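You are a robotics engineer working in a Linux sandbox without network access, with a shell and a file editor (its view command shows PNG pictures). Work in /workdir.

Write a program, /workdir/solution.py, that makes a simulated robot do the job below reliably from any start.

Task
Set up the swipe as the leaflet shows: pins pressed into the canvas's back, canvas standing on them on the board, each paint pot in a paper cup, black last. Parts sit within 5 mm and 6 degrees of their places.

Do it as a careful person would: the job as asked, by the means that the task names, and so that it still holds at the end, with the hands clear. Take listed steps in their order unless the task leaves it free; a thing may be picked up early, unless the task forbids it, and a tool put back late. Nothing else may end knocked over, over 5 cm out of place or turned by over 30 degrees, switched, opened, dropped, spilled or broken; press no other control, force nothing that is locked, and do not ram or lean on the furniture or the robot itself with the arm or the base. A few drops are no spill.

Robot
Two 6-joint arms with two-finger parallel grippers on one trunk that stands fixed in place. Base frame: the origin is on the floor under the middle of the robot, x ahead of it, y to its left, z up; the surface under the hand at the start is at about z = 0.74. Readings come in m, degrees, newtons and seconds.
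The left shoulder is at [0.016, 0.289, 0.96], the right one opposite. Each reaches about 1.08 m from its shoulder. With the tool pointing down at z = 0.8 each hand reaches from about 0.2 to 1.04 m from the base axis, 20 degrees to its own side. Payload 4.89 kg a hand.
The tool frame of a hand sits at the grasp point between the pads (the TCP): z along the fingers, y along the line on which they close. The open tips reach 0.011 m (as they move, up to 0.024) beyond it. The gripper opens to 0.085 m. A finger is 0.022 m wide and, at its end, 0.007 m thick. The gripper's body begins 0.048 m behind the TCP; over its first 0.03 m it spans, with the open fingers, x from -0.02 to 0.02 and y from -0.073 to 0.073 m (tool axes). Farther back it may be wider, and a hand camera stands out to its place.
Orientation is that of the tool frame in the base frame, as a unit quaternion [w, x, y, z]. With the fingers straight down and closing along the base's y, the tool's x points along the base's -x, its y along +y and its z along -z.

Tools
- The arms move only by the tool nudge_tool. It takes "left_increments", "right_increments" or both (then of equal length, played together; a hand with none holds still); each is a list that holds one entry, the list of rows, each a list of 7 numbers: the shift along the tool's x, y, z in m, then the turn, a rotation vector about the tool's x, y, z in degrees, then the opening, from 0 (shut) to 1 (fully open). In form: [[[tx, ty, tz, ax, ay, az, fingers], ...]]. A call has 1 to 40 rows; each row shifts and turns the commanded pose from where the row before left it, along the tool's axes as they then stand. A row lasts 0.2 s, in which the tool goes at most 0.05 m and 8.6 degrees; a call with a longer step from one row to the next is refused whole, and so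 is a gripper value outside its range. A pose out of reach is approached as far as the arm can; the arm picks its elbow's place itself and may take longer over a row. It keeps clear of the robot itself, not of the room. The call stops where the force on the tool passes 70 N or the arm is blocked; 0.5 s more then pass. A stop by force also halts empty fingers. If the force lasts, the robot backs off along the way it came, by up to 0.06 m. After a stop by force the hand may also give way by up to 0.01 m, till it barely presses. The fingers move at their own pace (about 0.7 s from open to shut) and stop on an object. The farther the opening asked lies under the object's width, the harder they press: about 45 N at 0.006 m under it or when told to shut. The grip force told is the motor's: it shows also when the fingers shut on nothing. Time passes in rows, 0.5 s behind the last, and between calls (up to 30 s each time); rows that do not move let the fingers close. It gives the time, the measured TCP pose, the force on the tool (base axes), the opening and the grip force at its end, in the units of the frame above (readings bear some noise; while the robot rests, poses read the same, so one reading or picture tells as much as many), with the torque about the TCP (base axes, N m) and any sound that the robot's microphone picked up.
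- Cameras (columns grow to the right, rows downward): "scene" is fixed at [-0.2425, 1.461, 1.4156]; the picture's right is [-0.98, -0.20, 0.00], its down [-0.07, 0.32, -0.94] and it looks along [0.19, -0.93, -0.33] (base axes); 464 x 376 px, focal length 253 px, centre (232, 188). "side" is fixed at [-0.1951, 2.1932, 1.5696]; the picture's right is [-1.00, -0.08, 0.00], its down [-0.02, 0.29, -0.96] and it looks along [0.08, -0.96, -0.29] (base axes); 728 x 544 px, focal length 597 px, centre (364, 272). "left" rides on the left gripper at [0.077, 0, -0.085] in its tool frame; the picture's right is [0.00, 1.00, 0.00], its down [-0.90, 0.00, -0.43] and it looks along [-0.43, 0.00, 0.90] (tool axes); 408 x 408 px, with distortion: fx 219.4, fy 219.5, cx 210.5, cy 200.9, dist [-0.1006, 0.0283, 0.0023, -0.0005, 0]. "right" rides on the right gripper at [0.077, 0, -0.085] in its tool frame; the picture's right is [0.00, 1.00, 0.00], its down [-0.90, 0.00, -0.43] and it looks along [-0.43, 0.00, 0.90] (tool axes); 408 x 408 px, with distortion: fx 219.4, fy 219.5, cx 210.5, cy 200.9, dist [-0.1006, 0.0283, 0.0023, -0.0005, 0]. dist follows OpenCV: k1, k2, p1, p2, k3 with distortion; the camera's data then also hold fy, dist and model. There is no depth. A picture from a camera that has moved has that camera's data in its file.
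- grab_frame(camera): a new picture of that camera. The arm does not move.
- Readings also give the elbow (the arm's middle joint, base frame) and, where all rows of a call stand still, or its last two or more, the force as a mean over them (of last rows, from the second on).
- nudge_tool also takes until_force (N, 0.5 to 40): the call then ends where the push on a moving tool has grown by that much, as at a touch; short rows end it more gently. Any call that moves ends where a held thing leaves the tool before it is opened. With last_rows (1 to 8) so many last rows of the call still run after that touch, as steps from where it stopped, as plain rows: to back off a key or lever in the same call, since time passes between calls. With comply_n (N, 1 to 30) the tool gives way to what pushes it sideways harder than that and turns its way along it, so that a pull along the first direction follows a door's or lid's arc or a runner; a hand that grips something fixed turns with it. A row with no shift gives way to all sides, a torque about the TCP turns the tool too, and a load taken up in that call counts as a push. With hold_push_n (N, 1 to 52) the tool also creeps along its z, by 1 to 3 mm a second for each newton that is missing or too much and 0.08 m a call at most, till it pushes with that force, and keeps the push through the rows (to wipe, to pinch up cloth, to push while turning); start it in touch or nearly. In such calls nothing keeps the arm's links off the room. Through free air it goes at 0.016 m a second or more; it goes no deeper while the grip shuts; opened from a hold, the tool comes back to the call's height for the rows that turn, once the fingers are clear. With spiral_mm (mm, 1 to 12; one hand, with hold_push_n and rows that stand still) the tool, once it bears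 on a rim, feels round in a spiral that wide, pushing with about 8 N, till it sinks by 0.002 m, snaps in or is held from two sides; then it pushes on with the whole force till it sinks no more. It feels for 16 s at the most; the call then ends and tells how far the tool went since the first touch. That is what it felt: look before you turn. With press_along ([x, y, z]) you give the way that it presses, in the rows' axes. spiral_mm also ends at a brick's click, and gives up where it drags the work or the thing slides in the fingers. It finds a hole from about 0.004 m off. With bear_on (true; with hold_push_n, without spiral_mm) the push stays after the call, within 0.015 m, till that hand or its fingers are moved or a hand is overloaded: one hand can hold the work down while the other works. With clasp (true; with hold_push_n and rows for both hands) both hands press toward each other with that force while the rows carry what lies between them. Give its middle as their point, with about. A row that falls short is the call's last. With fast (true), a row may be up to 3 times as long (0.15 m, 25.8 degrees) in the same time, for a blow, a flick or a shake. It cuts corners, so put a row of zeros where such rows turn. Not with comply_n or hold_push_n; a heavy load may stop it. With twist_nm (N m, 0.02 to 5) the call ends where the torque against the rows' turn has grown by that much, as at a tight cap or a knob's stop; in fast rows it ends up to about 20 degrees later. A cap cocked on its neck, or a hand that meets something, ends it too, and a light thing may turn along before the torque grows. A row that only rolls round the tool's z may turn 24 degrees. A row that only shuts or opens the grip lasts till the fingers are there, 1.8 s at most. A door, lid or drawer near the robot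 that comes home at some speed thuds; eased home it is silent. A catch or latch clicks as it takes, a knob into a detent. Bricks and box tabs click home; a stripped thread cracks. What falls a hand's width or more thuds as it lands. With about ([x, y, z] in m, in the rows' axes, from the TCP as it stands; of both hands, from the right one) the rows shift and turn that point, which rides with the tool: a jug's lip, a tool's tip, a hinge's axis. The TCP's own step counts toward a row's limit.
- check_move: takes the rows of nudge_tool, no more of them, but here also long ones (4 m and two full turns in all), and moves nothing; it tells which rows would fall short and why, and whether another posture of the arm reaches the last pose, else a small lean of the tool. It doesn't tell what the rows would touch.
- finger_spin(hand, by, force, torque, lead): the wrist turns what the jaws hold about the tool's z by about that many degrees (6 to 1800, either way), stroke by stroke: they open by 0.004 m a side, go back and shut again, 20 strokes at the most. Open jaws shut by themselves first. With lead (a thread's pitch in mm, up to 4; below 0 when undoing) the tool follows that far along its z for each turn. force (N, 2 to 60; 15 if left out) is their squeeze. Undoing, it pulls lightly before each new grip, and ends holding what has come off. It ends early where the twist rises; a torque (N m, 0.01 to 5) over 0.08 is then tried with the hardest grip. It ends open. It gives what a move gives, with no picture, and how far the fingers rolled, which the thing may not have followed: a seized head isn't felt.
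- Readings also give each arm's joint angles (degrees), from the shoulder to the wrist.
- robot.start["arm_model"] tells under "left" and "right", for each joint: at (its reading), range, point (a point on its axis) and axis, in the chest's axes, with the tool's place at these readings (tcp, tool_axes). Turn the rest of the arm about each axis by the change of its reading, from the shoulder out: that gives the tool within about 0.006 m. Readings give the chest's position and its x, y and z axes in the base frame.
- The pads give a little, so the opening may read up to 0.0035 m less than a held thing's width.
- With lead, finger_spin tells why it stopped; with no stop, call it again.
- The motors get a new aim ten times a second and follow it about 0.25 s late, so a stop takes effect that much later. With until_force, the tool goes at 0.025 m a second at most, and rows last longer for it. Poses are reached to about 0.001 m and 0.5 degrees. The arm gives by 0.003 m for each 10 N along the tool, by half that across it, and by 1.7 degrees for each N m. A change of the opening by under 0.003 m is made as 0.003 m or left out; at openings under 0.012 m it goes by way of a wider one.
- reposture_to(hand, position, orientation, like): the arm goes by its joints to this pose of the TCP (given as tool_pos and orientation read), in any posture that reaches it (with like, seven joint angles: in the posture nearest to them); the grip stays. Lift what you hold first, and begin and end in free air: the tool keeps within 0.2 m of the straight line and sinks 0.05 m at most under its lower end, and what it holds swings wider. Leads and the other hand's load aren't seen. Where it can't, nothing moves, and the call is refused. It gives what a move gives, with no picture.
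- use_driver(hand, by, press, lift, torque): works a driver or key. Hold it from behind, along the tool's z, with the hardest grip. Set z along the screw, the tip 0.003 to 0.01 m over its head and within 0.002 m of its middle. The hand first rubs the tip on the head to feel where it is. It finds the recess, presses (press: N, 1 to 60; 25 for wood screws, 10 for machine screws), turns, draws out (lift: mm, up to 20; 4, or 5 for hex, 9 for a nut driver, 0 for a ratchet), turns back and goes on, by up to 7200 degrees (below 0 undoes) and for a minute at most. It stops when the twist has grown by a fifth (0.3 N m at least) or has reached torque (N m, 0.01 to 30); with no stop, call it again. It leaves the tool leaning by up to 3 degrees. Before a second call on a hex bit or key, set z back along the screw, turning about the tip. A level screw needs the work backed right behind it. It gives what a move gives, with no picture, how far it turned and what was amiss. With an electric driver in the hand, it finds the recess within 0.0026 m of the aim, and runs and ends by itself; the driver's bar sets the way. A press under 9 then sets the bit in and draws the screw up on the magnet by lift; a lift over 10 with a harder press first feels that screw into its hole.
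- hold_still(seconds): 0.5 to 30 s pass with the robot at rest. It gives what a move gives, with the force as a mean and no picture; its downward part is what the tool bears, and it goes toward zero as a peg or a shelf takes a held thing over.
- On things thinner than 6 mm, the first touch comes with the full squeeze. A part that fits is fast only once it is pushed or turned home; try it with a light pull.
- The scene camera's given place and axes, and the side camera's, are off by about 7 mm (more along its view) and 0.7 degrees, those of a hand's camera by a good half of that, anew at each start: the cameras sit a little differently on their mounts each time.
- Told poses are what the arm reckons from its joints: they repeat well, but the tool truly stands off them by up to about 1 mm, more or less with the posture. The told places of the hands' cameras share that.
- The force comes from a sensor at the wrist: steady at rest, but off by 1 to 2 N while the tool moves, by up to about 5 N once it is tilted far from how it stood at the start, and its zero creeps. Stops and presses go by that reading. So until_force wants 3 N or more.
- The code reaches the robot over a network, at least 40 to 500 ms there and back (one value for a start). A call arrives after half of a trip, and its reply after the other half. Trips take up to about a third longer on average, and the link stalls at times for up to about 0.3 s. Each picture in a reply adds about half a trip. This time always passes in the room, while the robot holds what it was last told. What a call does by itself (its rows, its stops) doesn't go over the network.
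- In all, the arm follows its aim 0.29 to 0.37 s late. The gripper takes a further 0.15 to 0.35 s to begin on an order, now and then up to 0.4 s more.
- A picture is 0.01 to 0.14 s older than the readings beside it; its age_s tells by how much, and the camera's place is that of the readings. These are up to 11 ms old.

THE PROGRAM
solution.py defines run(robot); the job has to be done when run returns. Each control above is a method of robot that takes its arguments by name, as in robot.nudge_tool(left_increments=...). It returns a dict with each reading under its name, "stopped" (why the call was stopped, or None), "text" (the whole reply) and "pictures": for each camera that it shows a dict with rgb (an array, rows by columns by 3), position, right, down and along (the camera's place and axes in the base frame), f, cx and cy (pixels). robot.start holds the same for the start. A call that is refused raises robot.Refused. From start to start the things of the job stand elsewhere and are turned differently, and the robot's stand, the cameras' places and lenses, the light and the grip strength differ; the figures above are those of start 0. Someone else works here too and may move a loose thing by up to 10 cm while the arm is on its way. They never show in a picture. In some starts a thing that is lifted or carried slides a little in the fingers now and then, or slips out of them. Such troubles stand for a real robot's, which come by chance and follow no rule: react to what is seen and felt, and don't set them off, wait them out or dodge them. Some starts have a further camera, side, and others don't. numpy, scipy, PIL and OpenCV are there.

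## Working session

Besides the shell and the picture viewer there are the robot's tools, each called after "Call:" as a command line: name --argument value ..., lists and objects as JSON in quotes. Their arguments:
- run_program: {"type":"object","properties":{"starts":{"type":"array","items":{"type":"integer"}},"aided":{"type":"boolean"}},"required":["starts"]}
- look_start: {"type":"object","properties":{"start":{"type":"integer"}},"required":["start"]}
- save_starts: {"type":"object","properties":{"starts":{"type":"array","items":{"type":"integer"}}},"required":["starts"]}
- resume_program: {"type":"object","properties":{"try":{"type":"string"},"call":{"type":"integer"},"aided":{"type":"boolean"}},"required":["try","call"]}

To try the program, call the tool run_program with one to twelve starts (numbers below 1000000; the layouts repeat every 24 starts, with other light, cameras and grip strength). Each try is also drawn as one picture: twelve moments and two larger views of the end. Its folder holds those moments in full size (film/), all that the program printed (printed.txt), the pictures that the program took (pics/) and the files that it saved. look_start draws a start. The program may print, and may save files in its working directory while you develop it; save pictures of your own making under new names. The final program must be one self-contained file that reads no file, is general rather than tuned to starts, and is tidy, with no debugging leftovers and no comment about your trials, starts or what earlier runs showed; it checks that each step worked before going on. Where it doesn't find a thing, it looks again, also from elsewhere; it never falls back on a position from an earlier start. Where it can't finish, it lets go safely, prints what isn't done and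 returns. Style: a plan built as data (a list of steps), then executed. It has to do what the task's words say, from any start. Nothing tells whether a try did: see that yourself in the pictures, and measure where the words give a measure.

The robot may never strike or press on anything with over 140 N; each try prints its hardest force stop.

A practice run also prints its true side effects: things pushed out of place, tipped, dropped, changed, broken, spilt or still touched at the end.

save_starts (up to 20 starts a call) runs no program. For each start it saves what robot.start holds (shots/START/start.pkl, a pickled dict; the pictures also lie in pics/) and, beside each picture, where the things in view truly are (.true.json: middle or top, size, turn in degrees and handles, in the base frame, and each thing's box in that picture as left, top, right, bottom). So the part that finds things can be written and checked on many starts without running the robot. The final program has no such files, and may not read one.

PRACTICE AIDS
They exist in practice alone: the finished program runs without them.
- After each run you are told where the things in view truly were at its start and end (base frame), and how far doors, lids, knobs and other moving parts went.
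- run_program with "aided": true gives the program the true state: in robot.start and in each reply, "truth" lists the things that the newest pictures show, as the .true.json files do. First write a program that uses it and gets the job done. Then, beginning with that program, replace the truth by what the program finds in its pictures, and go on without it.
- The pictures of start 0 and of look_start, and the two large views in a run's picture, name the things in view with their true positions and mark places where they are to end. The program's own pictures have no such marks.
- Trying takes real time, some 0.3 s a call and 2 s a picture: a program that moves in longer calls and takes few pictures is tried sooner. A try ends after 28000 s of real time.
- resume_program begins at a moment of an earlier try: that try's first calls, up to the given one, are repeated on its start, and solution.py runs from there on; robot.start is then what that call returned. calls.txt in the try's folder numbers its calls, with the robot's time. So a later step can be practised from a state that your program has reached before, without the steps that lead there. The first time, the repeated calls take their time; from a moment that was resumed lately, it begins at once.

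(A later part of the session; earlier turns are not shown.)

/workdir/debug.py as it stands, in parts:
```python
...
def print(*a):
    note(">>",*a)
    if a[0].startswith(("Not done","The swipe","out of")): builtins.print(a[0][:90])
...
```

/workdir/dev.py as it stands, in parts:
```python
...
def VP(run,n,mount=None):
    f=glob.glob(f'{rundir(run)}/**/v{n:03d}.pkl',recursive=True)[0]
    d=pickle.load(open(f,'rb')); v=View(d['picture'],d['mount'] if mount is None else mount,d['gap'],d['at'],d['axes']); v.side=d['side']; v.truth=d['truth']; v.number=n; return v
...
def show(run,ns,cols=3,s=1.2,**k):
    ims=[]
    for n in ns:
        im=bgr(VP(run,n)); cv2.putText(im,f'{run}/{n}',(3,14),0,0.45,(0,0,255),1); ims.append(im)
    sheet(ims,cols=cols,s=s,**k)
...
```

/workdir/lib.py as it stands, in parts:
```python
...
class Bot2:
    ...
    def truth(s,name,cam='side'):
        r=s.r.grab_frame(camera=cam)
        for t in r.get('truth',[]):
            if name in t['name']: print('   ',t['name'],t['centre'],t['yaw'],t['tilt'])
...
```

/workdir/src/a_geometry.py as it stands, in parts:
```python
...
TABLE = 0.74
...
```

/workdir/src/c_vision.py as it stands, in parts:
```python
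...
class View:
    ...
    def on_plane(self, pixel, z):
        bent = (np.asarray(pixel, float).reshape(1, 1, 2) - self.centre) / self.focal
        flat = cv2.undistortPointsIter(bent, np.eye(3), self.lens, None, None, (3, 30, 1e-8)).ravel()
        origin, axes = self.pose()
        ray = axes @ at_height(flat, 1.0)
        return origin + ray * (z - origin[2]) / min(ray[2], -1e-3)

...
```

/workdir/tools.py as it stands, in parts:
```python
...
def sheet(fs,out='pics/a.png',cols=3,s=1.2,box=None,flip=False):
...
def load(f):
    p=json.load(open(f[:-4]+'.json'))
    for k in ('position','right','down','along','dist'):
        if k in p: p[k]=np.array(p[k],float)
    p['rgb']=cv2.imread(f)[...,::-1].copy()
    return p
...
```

```bash
cd /workdir; grep -n "canvas standing" runs/017_start0/log.txt | head; awk '/== STEP canvas standing/{f=1} f' runs/017_start0/log.txt | cut -c1-220 | head -90
```

```text
345:== STEP canvas standing on the board #230 real 1189 cpu 22
463:== STEP canvas standing on the board #305 real 1650 cpu 39
464:>> canvas standing on the board: the canvas stands off its place
466:>> canvas standing on the board: the left arm didn't get through: fell short
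467:== STEP canvas standing on the board #306 real 1657 cpu 39
468:>> canvas standing on the board: the canvas stands off its place
470:>> canvas standing on the board: the left arm didn't get through: fell short
471:== STEP canvas standing on the board #307 real 1658 cpu 39
472:>> canvas standing on the board: the canvas stands off its place
474:>> canvas standing on the board: the left arm didn't get through: fell short
== STEP canvas standing on the board #230 real 1189 cpu 22
  . #231 558.3 l [0.7846 0.1609 0.8323] e[-0.9  0.2 -1.8] F[ 0.8 -0.4 -0.3] g0.0451 0.0 
  look v051 left
   canvas hover [-0.0002 -0.0003 -0.0559] 0.6123065454401543 2.132627807690136
  . #233 560.7 l [0.7854 0.161  0.7992] e[-1.1  0.5 -1.7] F[0.2 0.1 0.3] g0.0451 0.1 
  . #234 563.1 l [0.7857 0.1608 0.7744] e[-0.8  0.3 -1.5] F[-0.6  0.9 -0.2] g0.0451 0.0 
  . #235 565.0 l [0.7858 0.1608 0.7746] e[-0.7  0.3 -1.3] F[-0.4  0.8 -0.2] g0.0279 40.4 
  . #236 566.8 l [0.7854 0.1605 0.7939] e[-1.1  0.  -2. ] F[ 0.4  0.7 -2.9] g0.0279 40.3 
  . #237 572.1 l [0.7805 0.0001 0.8865] e[-0.5  0.1 -1.6] F[-0.3  0.1 -2.5] g0.0279 40.2 
  . #238 580.0 r [ 0.5998 -0.2202  0.9621] e[-0.  -0.1 -0.5] F[-0.4 -0.9  1.4] g0.0552 0.0 
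  . #239 582.4 r [ 0.6001 -0.0004  0.913 ] e[ 0.3 -0.3  0.4] F[ 0.1 -0.9  1.2] g0.0552 0.1 
  look v052 right
   handover [ 0.6745  1.1074 -2.566 ] [1.3203 2.1627 0.0525] 0.7505703730191428
  . #241 584.4 r [0.6509 0.     0.8632] e[ 0.3 -0.8 -0.3] F[-0.6 -0.8  1.4] g0.0552 0.1 
  . #242 587.5 r [0.6906 0.0006 0.8619] e[ 0.1 -0.4 -0.2] F[-0.5 -1.   1.3] g0.0552 0.0 
  . #243 589.1 r [0.6904 0.0007 0.8624] e[-0.1 -0.3  0.3] F[-0.9 -0.7  3.3] g0.0225 45.0 
  . #244 590.7 l [0.7797 0.0003 0.8866] e[-1.3  0.3 -1.5] F[ 0.   0.  -0.5] g0.0451 0.0 
  . #245 592.8 l [0.78   0.     0.9564] e[-1.  -0.  -1.7] F[ 0.  -0.5 -1.5] g0.0451 0.0 
  . #246 598.0 l [0.5009 0.5515 1.0473] e[ 0.9  1.5 -2.7] F[ 0.1 -0.7 -0.9] g0.0451 0.1 
  . #247 605.1 r [ 0.7005 -0.001   0.9899] e[ 0.5 -1.  -0.1] F[-0.8 -0.9 -0.4] g0.0221 44.6 
  . #248 608.7 r [ 0.6992 -0.141   0.8205] e[-1.1 -0.9 -0. ] F[-0.1 -0.5 -0.6] g0.0221 44.4 
  . #249 615.2 l [ 0.7438 -0.1272  1.027 ] e[-1.2  0.9 -1.1] F[-0.2  0.6 -0.2] g0.0853 0.1 
  look v053 left
   board marks [4, 5, 6, 7, 8] [  0.7504  -0.1408 -90.2117]
   canvas in hand [-2.2514 -0.7024 -0.8689] [0.1922 0.2088 0.4329] 0.7391330957415457
  . #251 617.0 r [ 0.7033 -0.1386  0.8175] e[-0.6 -0.3 -0.7] F[ 0.  -1.3 -0.2] g0.0221 44.7 
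  . #252 618.5 r [ 0.7023 -0.1387  0.8183] e[-1.1  0.3 -0.6] F[-0.6 -1.  -0.5] g0.0221 44.6 
  . #253 619.9 r [ 0.7038 -0.1398  0.8183] e[-0.1 -0.3 -0.5] F[ 0.2 -0.8 -0.5] g0.0221 45.0 
  . #254 622.6 r [ 0.703 -0.14   0.805] e[-0.9 -0.5  4.2] F[ 0.7 -0.9  1.8] g0.0221 44.5 stopped in row 10 (right hand): the force on the t
   canvas down [ 0.2123 -0.7913 -1.2   ]
  . #255 624.1 r [ 0.703  -0.14    0.8051] e[0.  0.  0.1] F[-0.1 -1.   1.5] g0.05 0.1 
  . #256 626.5 r [ 0.653  -0.1397  0.8053] e[-0.  -0.1  0.3] F[ 0.4 -0.7  1.6] g0.05 0.0 
  . #257 628.4 r [ 0.6535 -0.1397  0.9053] e[ 0.5 -0.1  0.3] F[-0.2 -1.1  1.1] g0.05 0.0 
  . #258 630.2 l [ 0.7437 -0.1273  1.0269] e[-1.5  1.1 -1.2] F[ 0.  -0.1  0.3] g0.0853 0.1 
  look v054 left
   board marks [4, 5, 6, 7, 8] [  0.7504  -0.1409 -90.2054]
   standing [  0.7497  -0.1429 -89.9249] [  0.7504  -0.1409 -90.2054] 0.8513513513513513
== STEP cup 1 in the rack #259 real 1423 cpu 23
  . #260 636.5 l [0.5017 0.5518 1.0496] e[ 1.7  1.8 -0.4] F[ 0.1  0.7 -0.4] g0.0853 0.1 
  . #261 643.6 r [ 0.7514 -0.3195  1.0677] e[1.9 0.9 0.5] F[ 0.7 -0.9  0.4] g0.0853 0.0 
  look v055 right
  . #263 648.1 r [ 0.7709 -0.5501  1.0682] e[1.4 0.3 1. ] F[ 0.5 -0.6  0.6] g0.0853 0.0 
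  look v056 right
  . #265 653.4 r [ 0.6655 -0.5861  0.9293] e[ 0.4 -0.4  1.9] F[ 0.5 -1.   0.5] g0.0853 0.1 
  look v057 right
   plan cup  [ 0.6493 -0.5863  0.795 ] [-0. -0. -1.] 0.67
      ('right', 0.07, 1.4, 10) None
  . #267 661.3 r [ 0.6495 -0.5866  0.8441] e[-0.1 -0.5  1.7] F[ 0.6 -0.9  0.2] g0.0699 0.0 
  look v058 right
   hover cup [-0.8228  0.0224  0.    ] 7.016709298534876e-15 0.68
  . #269 663.1 r [ 0.6486 -0.5866  0.8422] e[-0.2 -1.1  1.4] F[ 0.5 -0.7  0.4] g0.0699 0.0 
  . #270 666.1 r [ 0.6487 -0.5862  0.8023] e[-0.1 -0.7  1.5] F[ 0.7 -1.   0.5] g0.0699 0.1 
  . #271 668.2 r [ 0.6489 -0.5859  0.8023] e[ 0.1 -0.4  1.5] F[ 0.2 -1.2  0.4] g0.0491 0.9 stopped in row 1 (right hand): the held thing left
  . #272 674.3 r [ 0.8641 -0.0055  0.8941] e[-0.3 -0.2 -0.2] F[ 0.6 -1.1  0.7] g0.0487 0.9 
  look v059 right
   in hand [0.1385 0.2    6.5692] [-0.6703 24.0824  0.1944] 0.68
   board marks [4, 5, 6, 7] [  0.7505  -0.1403 -90.1298]
  . #274 678.5 r [ 0.8583 -0.0044  0.8986] e[ 0.6  0.2 -0.3] F[ 0.6 -1.2  0.8] g0.0487 0.4 
  look v060 right
>> cup 1 in the rack: the cup has slipped out
  . #276 682.9 r [ 0.8601 -0.0047  0.9511] e[ 0.1 -0.1 -0.7] F[ 0.6 -0.9  0.5] g0.0853 0.0 
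  look v061 right
   rack empty [(2, 1.5), (3, 2.4), (1, 1.0), (0, 7.9)]
   rack cup [(0, 21.6)]
   rack pot []
   board marks [5, 6, 7] [  0.7505  -0.1401 -90.1017]
  . #278 687.0 r [ 0.862  -0.008   0.9514] e[ 0.4 -0.  -0.4] F[ 0.6 -0.9  0.5] g0.0853 0.0 
  look v062 right
   rack empty [(2, 0.0), (1, 0.5), (0, 15.4)]
   rack cup []
   rack pot []
   board marks [5, 6] [  0.7505  -0.14   -90.1056]
  . #280 692.9 r [ 0.8488 -0.0071  0.9508] e[ 0.2  0.2 -0.4] F[ 0.7 -1.3  0.9] g0.0853 0.0 
  look v063 right
   rack empty [(2, 1.5), (1, 1.0), (0, 12.7)]
   rack cup []
   rack pot []
   board marks [5, 6] [  0.7505  -0.1399 -90.0774]
>> cup 1 in the rack: it can't be seen what the well holds
== STEP cup 1 in the rack #281 real 1534 cpu 28
  . #282 697.7 r [ 0.7499 -0.3196  1.0673] e[0.4 0.3 0.1] F[ 0.1 -0.6  0.6] g0.0853 0.0 
  look v064 right
  . #284 702.3 r [ 0.7698 -0.5501  1.0679] e[ 0.3 -0.2  0.7] F[ 0.1 -1.1  0.9] g0.0853 0.1 
  look v065 right
  . #286 706.1 r [ 0.871  -0.4699  1.0507] e[-0.2  0.   0.6] F[ 0.3 -1.3  0.7] g0.0853 0.1 
  look v066 right
  . #288 711.0 r [ 0.8712 -0.1704  1.0502] e[-0.  -0.5  0.1] F[ 0.5 -1.6  0.6] g0.0853 0.1 
  look v067 right
  . #290 716.0 r [ 0.758  -0.47    1.0669] e[-0.2 -0.1  0.5] F[ 0.6 -0.9  0.2] g0.0853 0.0 
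  look v068 right
```

```bash
cd /workdir; for s in 0 2 8 1; do echo "--- $s"; grep -n -B3 -A2 'held thing left' runs/017_start$s/log.txt | grep -v '>>' | cut -c1-200 | head -24; done; echo; awk '/== STEP cup 2 in the rack #40/{f=1} /== STEP cup 4 in the rack #100/{f=0} f' runs/017_start6/log.txt | cut -c1-190
```

```text
--- 0
167-  . #109 275.4 l [0.9758 0.049  0.808 ] e[-0.3 -0.9 -0.1] F[-0.1 -1.1 -1.3] g0.05 0.2 
168-  . #110 278.4 l [0.9746 0.0491 0.769 ] e[-1.5 -0.8  0.9] F[-0.6 -1.2 -0.6] g0.05 0.0 
169-  . #111 280.1 l [0.9746 0.0492 0.7692] e[-1.5 -0.7  1.1] F[-0.5 -1.1 -0.3] g0.0367 45.0 
170:  . #112 285.6 l [0.6804 0.231  0.8425] e[ 32.9 -20.5  48.5] F[ 0.5 -0.1 -0.9] g0.012 0.1 stopped in row 24 (left hand): the held thing left
172-  . #113 287.4 l [0.6802 0.2313 0.8822] e[-0.2  0.3 -0.3] F[-0.3  0.5 -1.7] g0.012 0.0 
173-  . #114 292.6 l [0.7972 0.1034 0.97  ] e[-0.2 -0.4 -0.1] F[-0.7 -0.2 -0.7] g0.0853 0.0 
--
394-   hover cup [-0.8228  0.0224  0.    ] 7.016709298534876e-15 0.68
395-  . #269 663.1 r [ 0.6486 -0.5866  0.8422] e[-0.2 -1.1  1.4] F[ 0.5 -0.7  0.4] g0.0699 0.0 
396-  . #270 666.1 r [ 0.6487 -0.5862  0.8023] e[-0.1 -0.7  1.5] F[ 0.7 -1.   0.5] g0.0699 0.1 
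397:  . #271 668.2 r [ 0.6489 -0.5859  0.8023] e[ 0.1 -0.4  1.5] F[ 0.2 -1.2  0.4] g0.0491 0.9 stopped in row 1 (right hand): the held thing left
398-  . #272 674.3 r [ 0.8641 -0.0055  0.8941] e[-0.3 -0.2 -0.2] F[ 0.6 -1.1  0.7] g0.0487 0.9 
399-  look v059 right
--- 2
45-  . #29 88.4 l [0.9644 0.4537 0.8052] e[-1.6  0.4 -0.3] F[-0.8  1.5  3. ] g0.0376 0.0 
46-  . #30 91.6 l [0.9648 0.4536 0.7656] e[-1.2  0.3  0.1] F[-0.8  1.   3. ] g0.0376 0.2 
47-  . #31 94.0 l [0.9648 0.4536 0.7657] e[-1.2  0.3  0.2] F[-0.8  1.3  3.5] g0.0196 36.2 
48:  . #32 96.6 l [0.9563 0.4018 0.8232] e[ 32.6 206.   -1. ] F[-0.4  0.9  2.5] g0.0115 0.0 stopped in row 9 (left hand): the held thing left 
50-  . #33 98.5 l [0.9563 0.4016 0.863 ] e[ 0.  -0.2 -0.2] F[-0.9  0.8  2.3] g0.0115 0.1 
51-  . #34 106.7 l [0.8064 0.2147 0.9694] e[-0.1 -0.3 -0.7] F[0.1 0.2 0.4] g0.0852 0.0 
--
141-  . #95 276.8 l [0.937  0.473  0.8067] e[-0.1 -0.1 -0.7] F[0.2 0.1 0.1] g0.0379 0.1 
142-  . #96 280.0 l [0.9362 0.4725 0.7673] e[-0.9 -0.6 -0.1] F[-0.3 -0.1  0.3] g0.0379 0.0 
143-  . #97 282.3 l [0.9362 0.4725 0.7674] e[-0.9 -0.6 -0. ] F[-0.1  0.2  0.4] g0.0199 35.6 
144:  . #98 290.3 l [0.9304 0.4475 0.7925] e[ 0.1 -0.5  0.1] F[0. 0. 0.] g0.0072 0.1 stopped in row 36 (left hand): the held thing left
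146-  . #99 292.2 l [0.9308 0.4473 0.8326] e[ 0.4 -0.2  0.1] F[ 0.2  0.3 -0.6] g0.0124 0.0 
147-  . #100 296.2 l [0.8066 0.2148 0.9699] e[ 0.4 -0.3 -0.2] F[0.  0.3 0.1] g0.0852 0.0 
--- 8
75-  . #50 145.7 l [ 0.6883 -0.1982  0.842 ] e[ 0.1  0.2 -1.9] F[-0.2  0.   0.4] g0.0704 0.0 
76-  . #51 148.9 l [ 0.6881 -0.198   0.8017] e[-0.1  0.4 -2.2] F[ 0.6 -0.1 -0.3] g0.0704 0.1 
77-  . #52 150.5 l [ 0.688  -0.1981  0.8028] e[-0.2  0.3 -1.1] F[-0.2  0.3  1.2] g0.0492 1.9 
78:  . #53 152.4 l [ 0.6928 -0.1889  0.8947] e[-171.4 -317.8   -0.1] F[ 0.1 -0.8  0.1] g0.0483 0.1 stopped in row 6 (left hand): the held thing left 
80-  . #54 157.0 l [0.8594 0.1286 0.9523] e[-1.3  0.   0.5] F[-0.3  0.  -0.2] g0.0851 0.0 
81-  look v020 left
--- 1
258-   hover cup [1.46   0.1772 0.    ] 7.016709298534876e-15 0.68
259-  . #178 526.5 l [ 0.7141 -0.2295  0.8431] e[ 3.1 -0.2  2.1] F[-0.2  0.4  1. ] g0.0703 0.0 
260-  . #179 529.7 l [ 0.7141 -0.2295  0.8031] e[ 3.1 -0.2  2.1] F[-0.4  0.1  1. ] g0.0703 0.0 
261:  . #180 532.6 l [ 0.7139 -0.229   0.8012] e[2.9 0.3 0.2] F[-0.1  0.   1.2] g0.0521 0.2 stopped in row 1 (left hand): the held thing left 
263:  . #181 534.2 l [ 0.7139 -0.2293  0.8411] e[ 0.  -0.3 -0.1] F[-0.3  0.3  1.2] g0.0476 0.0 stopped in row 5 (left hand): the held thing left 
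265-  . #182 537.2 l [ 0.7139 -0.2291  0.8823] e[0.  0.2 1.2] F[-0.2  0.1  1.3] g0.0479 0.0 
266-  . #183 542.3 l [0.9096 0.1459 0.953 ] e[-0.6  0.4  1.2] F[ 0.  -0.5  0.3] g0.0848 0.0 
--
286-   in hand [-0.6829 -0.0728  5.5744] [ 0.1594 -5.0962 -0.0398] 0.67
287-   board marks [4, 5] [  0.8006   0.0098 -90.2545]
288-  . #196 582.6 l [0.9144 0.1465 0.8852] e[-0.2 -0.3  1.2] F[-0.8  0.7  1.3] g0.0484 0.9 
289:  . #197 586.3 l [0.9144 0.1469 0.8197] e[-0.2  0.1  2.7] F[-0.1 -0.5  2.1] g0.0487 2.0 stopped in row 14 (left hand): the held thing left
290-   down [ 0.1326  0.6508 -0.3729]
291-  . #198 587.9 l [0.9143 0.147  0.8195] e[-0.1  0.1 -0.2] F[-0.9  0.2  1. ] g0.0652 0.0 

== STEP cup 2 in the rack #40 real 213 cpu 10
  . #41 129.0 r [ 0.82   -0.4598  0.926 ] e[-0.5 -2.2 -1.4] F[-0.6  0.2  0.8] g0.0853 0.0 
  look v016 right
   plan cup  [ 0.8042 -0.4579  0.795 ] [-0. -0. -1.] 0.86
      ('right', 0.07, 1.7, 20) None
  . #43 134.3 r [ 0.8028 -0.4596  0.8418] e[-0.4 -2.1 -1.5] F[0.3 0.3 0.6] g0.0706 0.1 
  look v017 right
   hover cup [ 1.5446 -0.3356  0.    ] 7.016709298534876e-15 0.67
  . #45 136.8 r [ 0.8045 -0.4576  0.8435] e[-0.6 -1.8 -1.4] F[ 0.4  0.2 -0.6] g0.0706 0.0 
  . #46 140.1 r [ 0.8047 -0.4577  0.8034] e[-0.4 -1.9 -1.5] F[0.1 0.3 0.7] g0.0706 0.1 
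  . #47 141.8 r [ 0.8046 -0.4577  0.8039] e[-0.5 -1.9 -1. ] F[ 0.2 -0.1  1.3] g0.0493 1.4 
  . #48 147.2 r [ 0.913  -0.0256  0.8942] e[-1.1 -1.7 -1.7] F[-0.9  0.4  0.9] g0.0493 1.6 
  look v018 right
   in hand [0.6934 0.1157 8.8901] [-0.3061 10.7176  0.1412] 0.65
   board marks [0, 1, 5, 6] [  0.8004  -0.0902 -90.2247]
  . #50 150.7 r [ 0.9104 -0.0312  0.9019] e[-0.8 -2.7 -1.6] F[-1.1  0.9  1.7] g0.0493 1.2 
  look v019 right
   in hand [3.9589 0.1524 5.4122] [-0.1472  8.6142  0.0546] 0.55
   board marks [0, 1, 5, 6] [  0.8004  -0.0901 -90.2075]
  . #52 154.2 r [ 0.9088 -0.0331  0.908 ] e[-1.  -2.2 -1. ] F[-0.6  1.   1.2] g0.0493 1.7 
  look v020 right
   in hand [ 5.0668 -0.0911  8.1017] [  0.4399 -39.3492  -0.0581] 0.58
   board marks [1, 4, 5, 6] [  0.8005  -0.09   -90.1846]
>> cup 2 in the rack: the cup doesn't go into its place
  . #54 161.3 r [0.7082 0.1783 0.8495] e[-1.6 -2.1 -1.7] F[-0.1  0.4  0.8] g0.0493 1.7 
  look v021 right
   in hand [ 1.5888 -0.1445  6.0477] [  0.0646 -14.3392  -0.0211] 0.66
  . #56 164.1 r [0.7    0.18   0.8487] e[-1.  -2.5 -0.9] F[0.  0.2 0.7] g0.0493 1.4 
  . #57 167.2 r [0.6999 0.1802 0.8257] e[-1.1 -2.3 -1. ] F[-0.4  0.4  1.1] g0.0493 1.5 
  . #58 168.9 r [0.6999 0.1802 0.8257] e[-1.1 -2.3 -1. ] F[-0.2  0.5  0.2] g0.0648 0.0 
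  . #59 171.2 r [0.6999 0.1801 0.8649] e[-1.1 -2.4 -1.8] F[-0.5  0.  -0.3] g0.0648 0.1 
  . #60 178.6 r [ 0.8962 -0.0304  0.9494] e[-0.3 -1.8 -1.6] F[-1.   0.1  0.5] g0.085 0.0 
  look v022 right
   rack empty [(1, 1.8), (4, 1.1), (2, 0.0), (3, 0.5), (0, 18.7), (4, 100.7)]
   rack cup [(0, 1.2)]
   rack pot []
== STEP cup 2 in the rack #61 real 327 cpu 13
  . #62 185.0 r [ 0.7305 -0.4371  0.9262] e[ 0.6 -2.5 -1.2] F[0.2 0.3 0.8] g0.085 0.1 
  look v023 right
   plan cup  [ 0.7135 -0.435   0.795 ] [-0. -0. -1.] 0.66
      ('right', 0.07, 1.8, 20) None
  . #64 191.2 r [ 0.7145 -0.4384  0.8416] e[ 0.6 -2.3 -1.7] F[-0.4  0.6  1.6] g0.0698 0.0 
  look v024 right
   hover cup [-0.2202 -0.3573  0.    ] 7.016709298534876e-15 0.49
>> cup 2 in the rack: the cup is no longer where it was
  . #66 194.1 r [ 0.7143 -0.4383  0.882 ] e[ 0.4 -2.2 -1.3] F[-0.8  0.6  1.1] g0.0698 0.1 
  . #67 199.0 r [ 0.8959 -0.0302  0.9492] e[-0.6 -1.6 -1.8] F[-0.6  0.7  0.1] g0.085 0.0 
  look v025 right
   rack empty [(1, 1.8), (4, 0.7), (2, 0.0), (3, 0.5), (0, 20.0), (4, 100.7)]
   rack cup [(0, 1.6)]
   rack pot []
== STEP cup 2 in the rack #68 real 363 cpu 15
  . #69 205.1 r [ 0.7413 -0.3527  0.9264] e[ 0.9 -1.7 -1. ] F[-0.3  0.8  0.3] g0.085 0.0 
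  look v026 right
   plan cup  [ 0.7237 -0.3509  0.795 ] [-0. -0. -1.] 0.66
      ('right', 0.07, 1.8, 20) None
  . #71 210.8 r [ 0.7254 -0.3515  0.8422] e[ 1.1 -1.6 -1.1] F[ 1.1 -0.3  0.4] g0.0698 0.0 
  look v027 right
   hover cup [0.7422 0.481  0.    ] 7.016709298534876e-15 0.67
  . #73 213.3 r [ 0.7249 -0.3496  0.843 ] e[ 1.  -1.7 -1.5] F[ 1.  -0.7  0.3] g0.0698 0.1 
  . #74 216.6 r [ 0.7246 -0.3496  0.803 ] e[ 0.7 -1.7 -1.5] F[ 1.  -0.3  1. ] g0.0698 0.1 
  . #75 218.3 r [ 0.7244 -0.3494  0.8035] e[ 0.5 -1.5 -1. ] F[ 0.7 -0.1  2.6] g0.049 2.5 
  . #76 227.2 r [ 0.915  -0.0247  0.8943] e[ 0.1 -1.4 -1.2] F[-1.   0.6  1.4] g0.049 1.5 
  look v028 right
   in hand [ 0.3406  0.1064 -0.0505] [-0.0303  1.2461 -0.0109] 0.86
   board marks [0, 1, 4] [  0.8004  -0.0898 -90.2114]
  . #78 229.9 r [ 0.9151 -0.0234  0.8801] e[ 0.4 -1.5 -1.5] F[-0.9  0.6  1.9] g0.049 1.7 
  . #79 233.9 r [ 0.9149 -0.0246  0.8144] e[ 0.2 -2.7 -0.2] F[-0.3  1.   2.8] g0.049 2.0 stopped in row 16 (right hand): the held thing lef
   down [ 0.0873 -1.3118 -0.9581]
  . #80 235.7 r [ 0.9149 -0.0246  0.8143] e[ 0.   0.  -0.1] F[-0.8  0.6  1.8] g0.0655 0.1 
  . #81 238.0 r [ 0.9148 -0.0246  0.8547] e[-0.1  0.   0.3] F[-0.8  0.8  0.8] g0.0655 0.1 
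  . #82 243.9 r [ 0.8965 -0.0284  0.9512] e[0.  0.1 0.2] F[-0.9  1.   0.3] g0.0853 0.0 
  look v029 right
   rack empty [(4, 1.1), (2, 0.0), (3, 0.6), (1, 13.4), (0, 18.6), (4, 100.8)]
   rack cup [(1, 1.4), (0, 1.2)]
   rack pot []
== STEP cup 3 in the rack #83 real 449 cpu 17
  . #84 249.5 r [ 0.8581 -0.3341  0.9267] e[-0.1 -0.3 -0.7] F[0.  0.5 0.9] g0.0853 0.1 
  look v030 right
   plan cup  [ 0.8425 -0.3335  0.795 ] [-0. -0. -1.] 0.82
      ('right', 0.07, 1.5, 15) None
  . #86 254.7 r [ 0.8413 -0.3336  0.8424] e[-0.5  0.1 -0.6] F[0.1 0.4 0.8] g0.0706 0.1 
  look v031 right
   hover cup [1.2646 0.5286 0.    ] 7.016709298534876e-15 0.76
  . #88 257.2 r [ 0.8426 -0.3338  0.8433] e[-0.9 -0.6 -0.3] F[-0.5  0.1  0.8] g0.0706 0.0 
  . #89 260.5 r [ 0.8426 -0.3331  0.8031] e[-0.9  0.1 -0.5] F[-0.3  0.9  0.8] g0.0706 0.1 
  . #90 262.4 r [ 0.8425 -0.3329  0.8036] e[-1.   0.3  0. ] F[-0.4  1.6  2.3] g0.0493 1.6 
  . #91 266.9 r [ 0.9127 -0.0911  0.8952] e[-1.   0.1 -0.4] F[-0.5  0.1  1. ] g0.0493 0.4 
  look v032 right
>> cup 3 in the rack: the cup has slipped out
  . #93 272.8 r [ 0.9088 -0.0905  0.9515] e[-0.8 -0.3 -0.3] F[0.1 0.  0.2] g0.0853 0.0 
  look v033 right
   rack empty [(4, 1.4), (3, 1.3), (2, 12.4), (4, 103.5), (1, 17.0), (0, 24.7)]
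   rack cup [(0, 1.3), (2, 0.9), (1, 1.4)]
   rack pot []
== STEP cup 4 in the rack #94 real 504 cpu 19
  . #95 278.5 r [0.7288 0.1719 0.9258] e[0.  0.5 0.1] F[-0.6  0.1  1.2] g0.0853 0.1 
  look v034 right
  . #97 283.2 r [0.7214 0.1852 0.9258] e[-0.2 -0.  -0.2] F[-0.3  0.4  0.8] g0.0853 0.1 
  look v035 right
>> cup 4 in the rack: the cup is no longer where it was
  . #99 288.5 r [ 0.9084 -0.1585  0.9507] e[-1.  -0.3 -1.1] F[-0.4  0.1  0.4] g0.0853 0.0 
  look v036 right
   rack empty [(3, 1.3), (4, 1.1), (2, 17.5), (1, 24.1)]
   rack cup [(1, 1.6), (2, 1.3)]
   rack pot []
```

```bash
cd /workdir; grep -h -E '^   (touch|in hand|depth 8)' runs/017_start[0-3]/log.txt | cut -c1-110 | head -90; grep -h -B1 SPIRAL runs/018_start1/log.txt | cut -c1-700
```

```text
   in hand [ 0.8695 -0.0328  0.1977] [ 0.0869 -0.7146 -0.0877] 0.81
   touch [-1.8906 -0.4182  0.7797]
   depth 8 [-0.2478  0.0667 -7.6   ]
   in hand [ 1.0781  0.474  -0.0787] [-0.5615 -0.4958  0.5647] 0.71
   touch [-1.6439  0.0935  0.6869]
   depth 8 [-0.4005  0.153  -0.8   ]
   in hand [-0.0712  0.2115 -0.19  ] [-0.3486 -0.6011  0.3565] 0.85
   touch [-1.1343  0.0661  0.4681]
   depth 8 [-0.0492 -0.0872 -1.4   ]
   in hand [ 0.1241  0.0009 -0.2863] [-0.0913 -0.1191  0.0921] 0.77
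   touch [-0.4494  0.0267  0.1943]
   depth 8 [-0.736   0.3728 -7.4   ]
   in hand [ 0.3449  0.0765 -0.4462] [ 0.0371 -0.9088  0.1465] 1.0
   in hand [ 0.9812 -0.461   0.2937] [ 0.6607 -0.727  -0.6624] 0.74
   touch [0.1753 0.1817 0.1041]
   depth 8 [ 0.2489  0.1602 -7.8   ]
   in hand [ 0.1818 -0.2504  1.6762] [ 0.3649  2.3583 -0.3857] 0.74
   touch [ 0.5051 -2.875   1.1973]
   depth 8 [ 0.1233 -0.7531  0.    ]
   in hand [ 0.4693 -0.2762 -1.6573] [ 0.4992 -3.1841 -0.5609] 0.86
   touch [ 0.2135 -1.2272  0.4342]
   depth 8 [ 0.0261  0.1102 -1.1   ]
   in hand [-0.1612  0.3375  1.3007] [-0.04    2.9195  0.1067] 0.81
   touch [ 0.5135 -2.7945  1.1961]
   depth 8 [-0.5265 -0.887   0.1   ]
   in hand [-2.0114  0.3202  3.5177] [-0.2118 -4.1252  0.139 ] 0.79
   in hand [-0.3132  0.0579  1.5664] [-0.0262  1.1168  0.0099] 0.72
   touch [ 0.5585 -2.6564  1.0699]
   depth 8 [ 0.1601  0.0713 -0.2   ]
   in hand [-0.2787  0.0952  0.7632] [-0.0301  0.5229  0.0233] 0.77
   touch [ 0.849  -4.0512  1.5706]
   depth 8 [-0.0469 -0.5719  0.1   ]
   in hand [ 0.718  -0.074  -1.8147] [ 0.1767 -3.9891 -0.1216] 0.96
   in hand [-0.5955  0.1352  1.1904] [-0.1424  2.426   0.1064] 0.72
   touch [ 0.5385 -2.538   1.1483]
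   depth 8 [ 0.3095  0.1363 -1.7   ]
   in hand [-0.1345 -0.0354  0.3162] [ 0.0696  0.6458 -0.0802] 0.76
   in hand [-0.5117  0.0059  1.2535] [ 0.051   1.7648 -0.0534] 0.85
   touch [ 0.4735 -2.4732  1.0153]
   depth 8 [ 0.0682 -0.2308 -0.1   ]
   in hand [ 0.307  -0.0967 -1.4459] [ 0.2134 -2.7983 -0.2295] 0.88
   touch [ 0.2218 -1.1912  0.4287]
   depth 8 [ 0.4304  0.0013 -7.7   ]
   in hand [0.1385 0.2    6.5692] [-0.6703 24.0824  0.1944] 0.68
   in hand [ 0.4213 -0.293  -0.6599] [-0.1299 -0.529   0.1366] 0.86
   touch [ 0.5882  0.0533 -0.2556]
   depth 8 [-0.2429  0.2536 -7.9   ]
   in hand [ 0.7222 -0.718  -0.3837] [ 0.8886 -0.2475 -0.8893] 0.66
   touch [ 0.3316 -0.2047 -0.1769]
   depth 8 [-0.7547 -0.0732 -2.3   ]
   in hand [-0.0087 -0.1975 -0.3895] [ 0.1271 -1.3547 -0.1739] 0.77
   in hand [ 0.4     0.034  -0.6872] [-0.2601 -1.7183  0.1776] 0.79
   touch [ 1.3772 -0.667  -0.7087]
   depth 8 [-0.3762 -0.2222 -7.8   ]
   in hand [-5.8101  0.0338  3.0533] [-0.0262 28.0822 -0.0612] 0.27
   in hand [ 0.3155 -0.0838  0.1164] [ 0.0591 -0.7331 -0.0629] 0.76
   touch [ 0.8734  0.2652 -0.3957]
   depth 8 [-0.303  -0.3947 -8.    ]
   in hand [ 0.2522  0.2054 -0.6449] [ 0.0953 -1.1239  0.3565] 1.0
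   in hand [ 0.5905 -0.1305 -0.0375] [ 0.2946 -1.0826 -0.2898] 0.73
   touch [ 0.1493 -0.3721  0.1752]
   depth 8 [-0.1833 -0.1178 -7.9   ]
   in hand [-0.6829 -0.0728  5.5744] [ 0.1594 -5.0962 -0.0398] 0.67
   in hand [1.5638 0.098  0.1847] [ 0.0141 -1.0947 -0.0209] 0.66
   touch [-0.0046 -0.0038  0.0025]
   depth 8 [ 0.1255 -0.1208 -7.4   ]
   in hand [ 0.1306 -0.2522 -0.8031] [-0.1343 -0.7816 -0.4934] 1.0
   in hand [-0.0509  0.1552  0.0297] [-0.0048 -0.7369  0.0059] 0.91
   touch [-0.0646 -0.0244  0.0304]
   depth 8 [ 0.1014 -0.3782 -8.    ]
   in hand [ 1.0508  0.0234 -0.742 ] [ 0.0068 -6.8306  0.0339] 0.75
   in hand [-0.0389  0.0231 -0.309 ] [ 0.0525  1.2783 -0.0488] 0.72
   touch [-0.2598  0.7581 -0.4592]
   depth 8 [-0.0971  0.2613 -1.3   ]
   in hand [ 0.0511  0.0547 -0.1869] [-0.0666  1.331   0.0494] 0.75
   touch [-0.3052  0.8861 -0.5104]
   depth 8 [-0.0032  0.4897 -1.    ]
   in hand [-0.201  -0.0786 -0.283 ] [ 0.2495  0.1602 -0.2173] 0.68
   touch [-0.5443  1.6072 -0.8565]
   depth 8 [-0.2012 -0.3668 -0.9   ]
   in hand [ 0.1696 -0.0172  0.3025] [ 0.2228  0.655  -0.1932] 0.72
   in hand [0.1989 0.189  0.0624] [-0.0042 -0.0777  0.0044] 0.67
   touch [-0.9981 -0.0546  0.4487]
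   depth 8 [-0.6728 -0.4049 -1.2   ]
   in hand [ 0.6503 -0.0083 -1.208 ] [ 0.3715 -3.4567 -0.3575] 0.83
   touch [-0.2451 -0.0123  0.1107]
   depth 8 [-0.2377 -0.1671 -7.5   ]
   in hand [ 1.2459  0.6473 -0.4253] [-0.7688 -0.1027  0.7671] 0.63
   touch [-0.0291 -0.0114  0.0144]
   depth 8 [-0.7639 -0.1688 -1.2   ]
  . #29 87.8 l [1.0359 0.246  0.7907] e[  1.5  -0.8 -23.6] F[-1.8 -1.4  5.3] g0.0196 26.5 stopped in row 3 (left hand): it sank and bears ag the left tool went since the first touch: [0.0009, -0.0008, -0.0198] heard: snap
SPIRAL [-0.3473  1.9696  0.    ] [  0.7676   0.6878 -21.3   ] stopped in row 3 (left hand): it sank and bears again, or is held from two sides; the commanded pose is now the measured one 09, 1.383] / left joints allow a turn about the tool's z of: [180.0, -160.0] / the left tool went since the first touch: [0.0009, -0.0008, -0.0198] / chest position: [0.0001, -0.0001, 0.9601] / chest axes: [[1.0, 0.0, 0.0001], [0.0, 1.0, 0.0001], [-0.0001, -0.0001, 1.0]] / heard: snap / stopped in row 3 (left hand): it sank and bears again, or is held from two sides; the commanded pose is now the measured one
--
  . #47 141.8 l [1.0346 0.3294 0.7937] e[  1.6   0.2 -20.8] F[-1.1 -1.2  6.6] g0.0196 30.6 stopped in row 3 (left hand): it sank and bears ag the left tool went since the first touch: [0.0011, 0.0002, -0.014] heard: snap
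SPIRAL [-1.8794 -0.684   0.    ] [ -0.4804  -0.2373 -18.2   ] stopped in row 3 (left hand): it sank and bears again, or is held from two sides; the commanded pose is now the measured one 
--
  . #79 237.9 r [0.7687 0.2252 0.794 ] e[ -1.5   3.4 -21.5] F[-3.6 -0.4  5.5] g0.0196 30.9 stopped in row 3 (right hand): it sank and bears a the right tool went since the first touch: [-0.0011, 0.0034, -0.0197] heard: snap
SPIRAL [ 1.     -1.7321  0.    ] [  0.0104   1.6737 -19.8   ] stopped in row 3 (right hand): it sank and bears again, or is held from two sides; the commanded pose is now the measured one 
--
  . #110 329.3 l [0.7578 0.3097 0.7977] e[ -0.6  -2.4 -17.3] F[ 0.4 -1.5  2.7] g0.0196 31.1 stopped in row 3 (left hand): it sank and bears ag the left tool went since the first touch: [-0.0009, -0.0026, -0.0148] heard: snap
SPIRAL [1.5321 1.2856 0.    ] [  0.3192  -0.948  -14.9   ] stopped in row 3 (left hand): it sank and bears again, or is held from two sides; the commanded pose is now the measured one 
```

```bash
cd /workdir; cat > /tmp/q.py <<'E'
from dev import *
from collections import defaultdict
D=defaultdict(list)
for n in range(24):
    for t in truth(n): D[t['name']].append((n,t))
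for k,v in D.items():
    c=np.array([t['centre'] for n,t in v]); print(k,len(v),c.min(0),c.max(0),v[0][1].get('size'))
for n,t in D.get('leaflet',[])[:3]: print(n,t)
print(truth(0)[0])
E
PYTHONPATH=. python /tmp/q.py; grep -v '^ ' runs/017_start8/printed.txt | head; ls runs/017_start8/film
```

```text
cup 2 in the rack: the left arm didn't get through: stopped in row 6 (left hand): the held thing left the tool; the commanded pose is now the measured one
cup 2 in the rack: cups or pots not found
cup 2 in the rack: cups or pots not found
cup 2 in the rack: cups or pots not found
cup 2 in the rack: cups or pots not found
cup 2 in the rack: cups or pots not found
Not done: cup 2 in the rack; cup 3 in the rack; cup 4 in the rack; cup 5 in the rack; green pot in its cup; magenta pot in its cup; teal pot in its cup; violet pot in its cup; black pot in its cup; set-up looked over; hands clear
00_0s.png
01_31s.png
02_48s.png
03_77s.png
04_104s.png
05_132s.png
06_163s.png
07_206s.png
08_250s.png
09_316s.png
10_375s.png
11_458s.pngTraceback (most recent call last):
  File "/tmp/q.py", line 1, in <module>
    from dev import *
  File "/workdir/dev.py", line 2, in <module>
    exec(''.join(open(f).read() for f in sorted(glob.glob('/workdir/src/*.py'))))
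    ~~~~^^^^^^^^^^^^^^^^^^^^^^^^^^^^^^^^^^^^^^^^^^^^^^^^^^^^^^^^^^^^^^^^^^^^^^^^^
  File "<string>", line 8, in <module>
ModuleNotFoundError: No module named 'cv2'
```

```bash
cd /workdir; python - <<'E'
from dev import *
show('017_start8',[20,21,22,23,24,25],cols=3,s=1.25)
print([ (t['name'],t['centre'],t.get('tilt'),t.get('yaw')) for t in VP('017_start8',21).truth if 'cup' in t['name']])
E
```

```text
[('small paper cup', [0.674, -0.245, 0.763], 83, -15.0), ('small paper cup', [0.866, 0.197, 0.78], 0, 2.0), ('small paper cup', [0.825, -0.352, 0.768], 0, 24.0), ('small paper cup', [0.818, -0.18, 0.768], 0, -6.0), ('small paper cup', [0.77, -0.265, 0.768], 0, -25.0)]
```

View /workdir/pics/a.png

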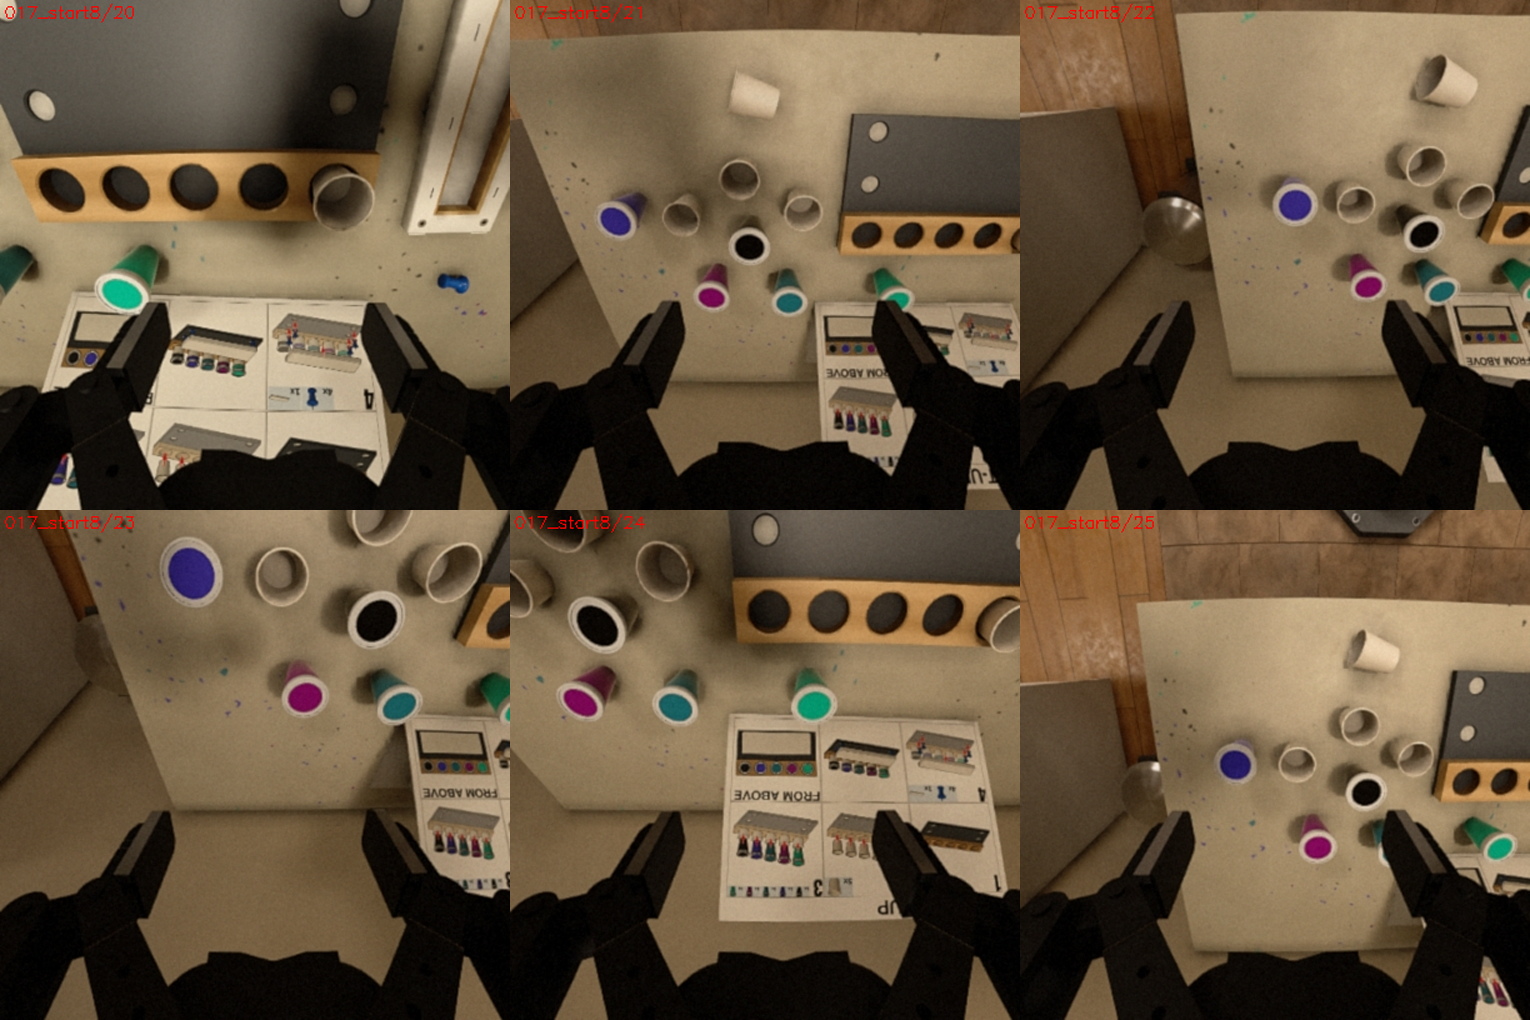

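```bash
cd /workdir; python - <<'E'
from dev import *
from collections import defaultdict
D=defaultdict(list)
for n in range(24):
    for t in truth(n): D[t['name']].append((n,t))
for k,v in D.items():
    c=np.array([t['centre'] for n,t in v]); print(k,len(v),c.min(0),c.max(0),v[0][1].get('size'))
for k in D:
    if 'leaf' in k or 'instr' in k:
        for n,t in D[k][:24]: print(n,t['centre'],t['size'],t.get('yaw'),t.get('tilt'))
print(json.load(open('shots/0/pics/000_left.true.json')).keys())
E
```

```text
narrow canvas 24 [0.767 0.108 0.751] [0.912 0.335 0.751] [0.305, 0.102, 0.022]
small paper cup 120 [ 0.64  -0.611  0.768] [ 0.862 -0.166  0.768] [0.054, 0.054, 0.055]
green paint pot 24 [ 0.867 -0.389  0.778] [ 1.066 -0.021  0.778] [0.058, 0.058, 0.076]
magenta paint pot 24 [ 0.928 -0.578  0.778] [ 1.126 -0.275  0.778] [0.058, 0.058, 0.076]
teal paint pot 24 [ 0.849 -0.396  0.778] [ 0.987 -0.029  0.778] [0.058, 0.058, 0.076]
violet paint pot 24 [ 0.696 -0.649  0.778] [ 1.012 -0.376  0.778] [0.058, 0.058, 0.076]
black paint pot 24 [ 0.854 -0.495  0.778] [ 0.982 -0.2    0.778] [0.058, 0.058, 0.076]
blue push pin 92 [ 0.627 -0.052  0.752] [1.078 0.573 0.77 ] [0.026, 0.026, 0.044]
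pouring board 5 [ 0.796 -0.14   0.757] [0.846 0.06  0.757] [0.35, 0.207, 0.034]
pin block 16 [0.748 0.25  0.75 ] [0.855 0.455 0.75 ] [0.048, 0.18, 0.021]
dict_keys(['time_s', 'things'])
```

```bash
cd /workdir; python - <<'E'
from dev import *
v=VP('017_start8',24)
a=v.on_plane((173.6,164),TABLE); b=v.on_plane((374.4,172),TABLE); print(a,b)
for z in np.arange(0.74,0.95,0.03): print(round(z,2),v.on_plane((168,328),z))
v=VP('017_start8',20)
print(v.on_plane((72/1.25,292/1.25),TABLE),v.on_plane((372/1.25,303/1.25),TABLE))
for t in truth(8): print(t['name'],t['centre'])
ims=[]
for n in range(0,24,2):
    im=cv2.imread(f'shots/{n}/pics/000_scene.png'); ims.append(im[120:250,40:260])
sheet(ims,cols=4,s=1.8)
E
```

```text
[ 1.0313 -0.148   0.74  ] [1.0521 0.288  0.74  ]
0.74 [ 2.2524 -0.3445  0.74  ]
0.77 [ 2.1305 -0.3221  0.77  ]
0.8 [ 2.0087 -0.2998  0.8   ]
0.83 [ 1.8868 -0.2775  0.83  ]
0.86 [ 1.765  -0.2552  0.86  ]
0.89 [ 1.6431 -0.2328  0.89  ]
0.92 [ 1.5213 -0.2105  0.92  ]
[ 1.0338 -0.149   0.74  ] [1.0494 0.2878 0.74  ]
narrow canvas [0.767, 0.335, 0.751]
small paper cup [0.688, -0.197, 0.768]
green paint pot [0.964, -0.021, 0.778]
small paper cup [0.667, -0.288, 0.768]
magenta paint pot [0.952, -0.32, 0.778]
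small paper cup [0.825, -0.352, 0.768]
teal paint pot [0.964, -0.197, 0.778]
small paper cup [0.818, -0.18, 0.768]
violet paint pot [0.817, -0.437, 0.778]
small paper cup [0.77, -0.265, 0.768]
black paint pot [0.86, -0.255, 0.778]
blue push pin [1.003, 0.389, 0.752]
blue push pin [0.728, 0.512, 0.752]
blue push pin [0.782, 0.411, 0.752]
blue push pin [0.926, 0.476, 0.752]
pin block [0.797, 0.45, 0.75]
```

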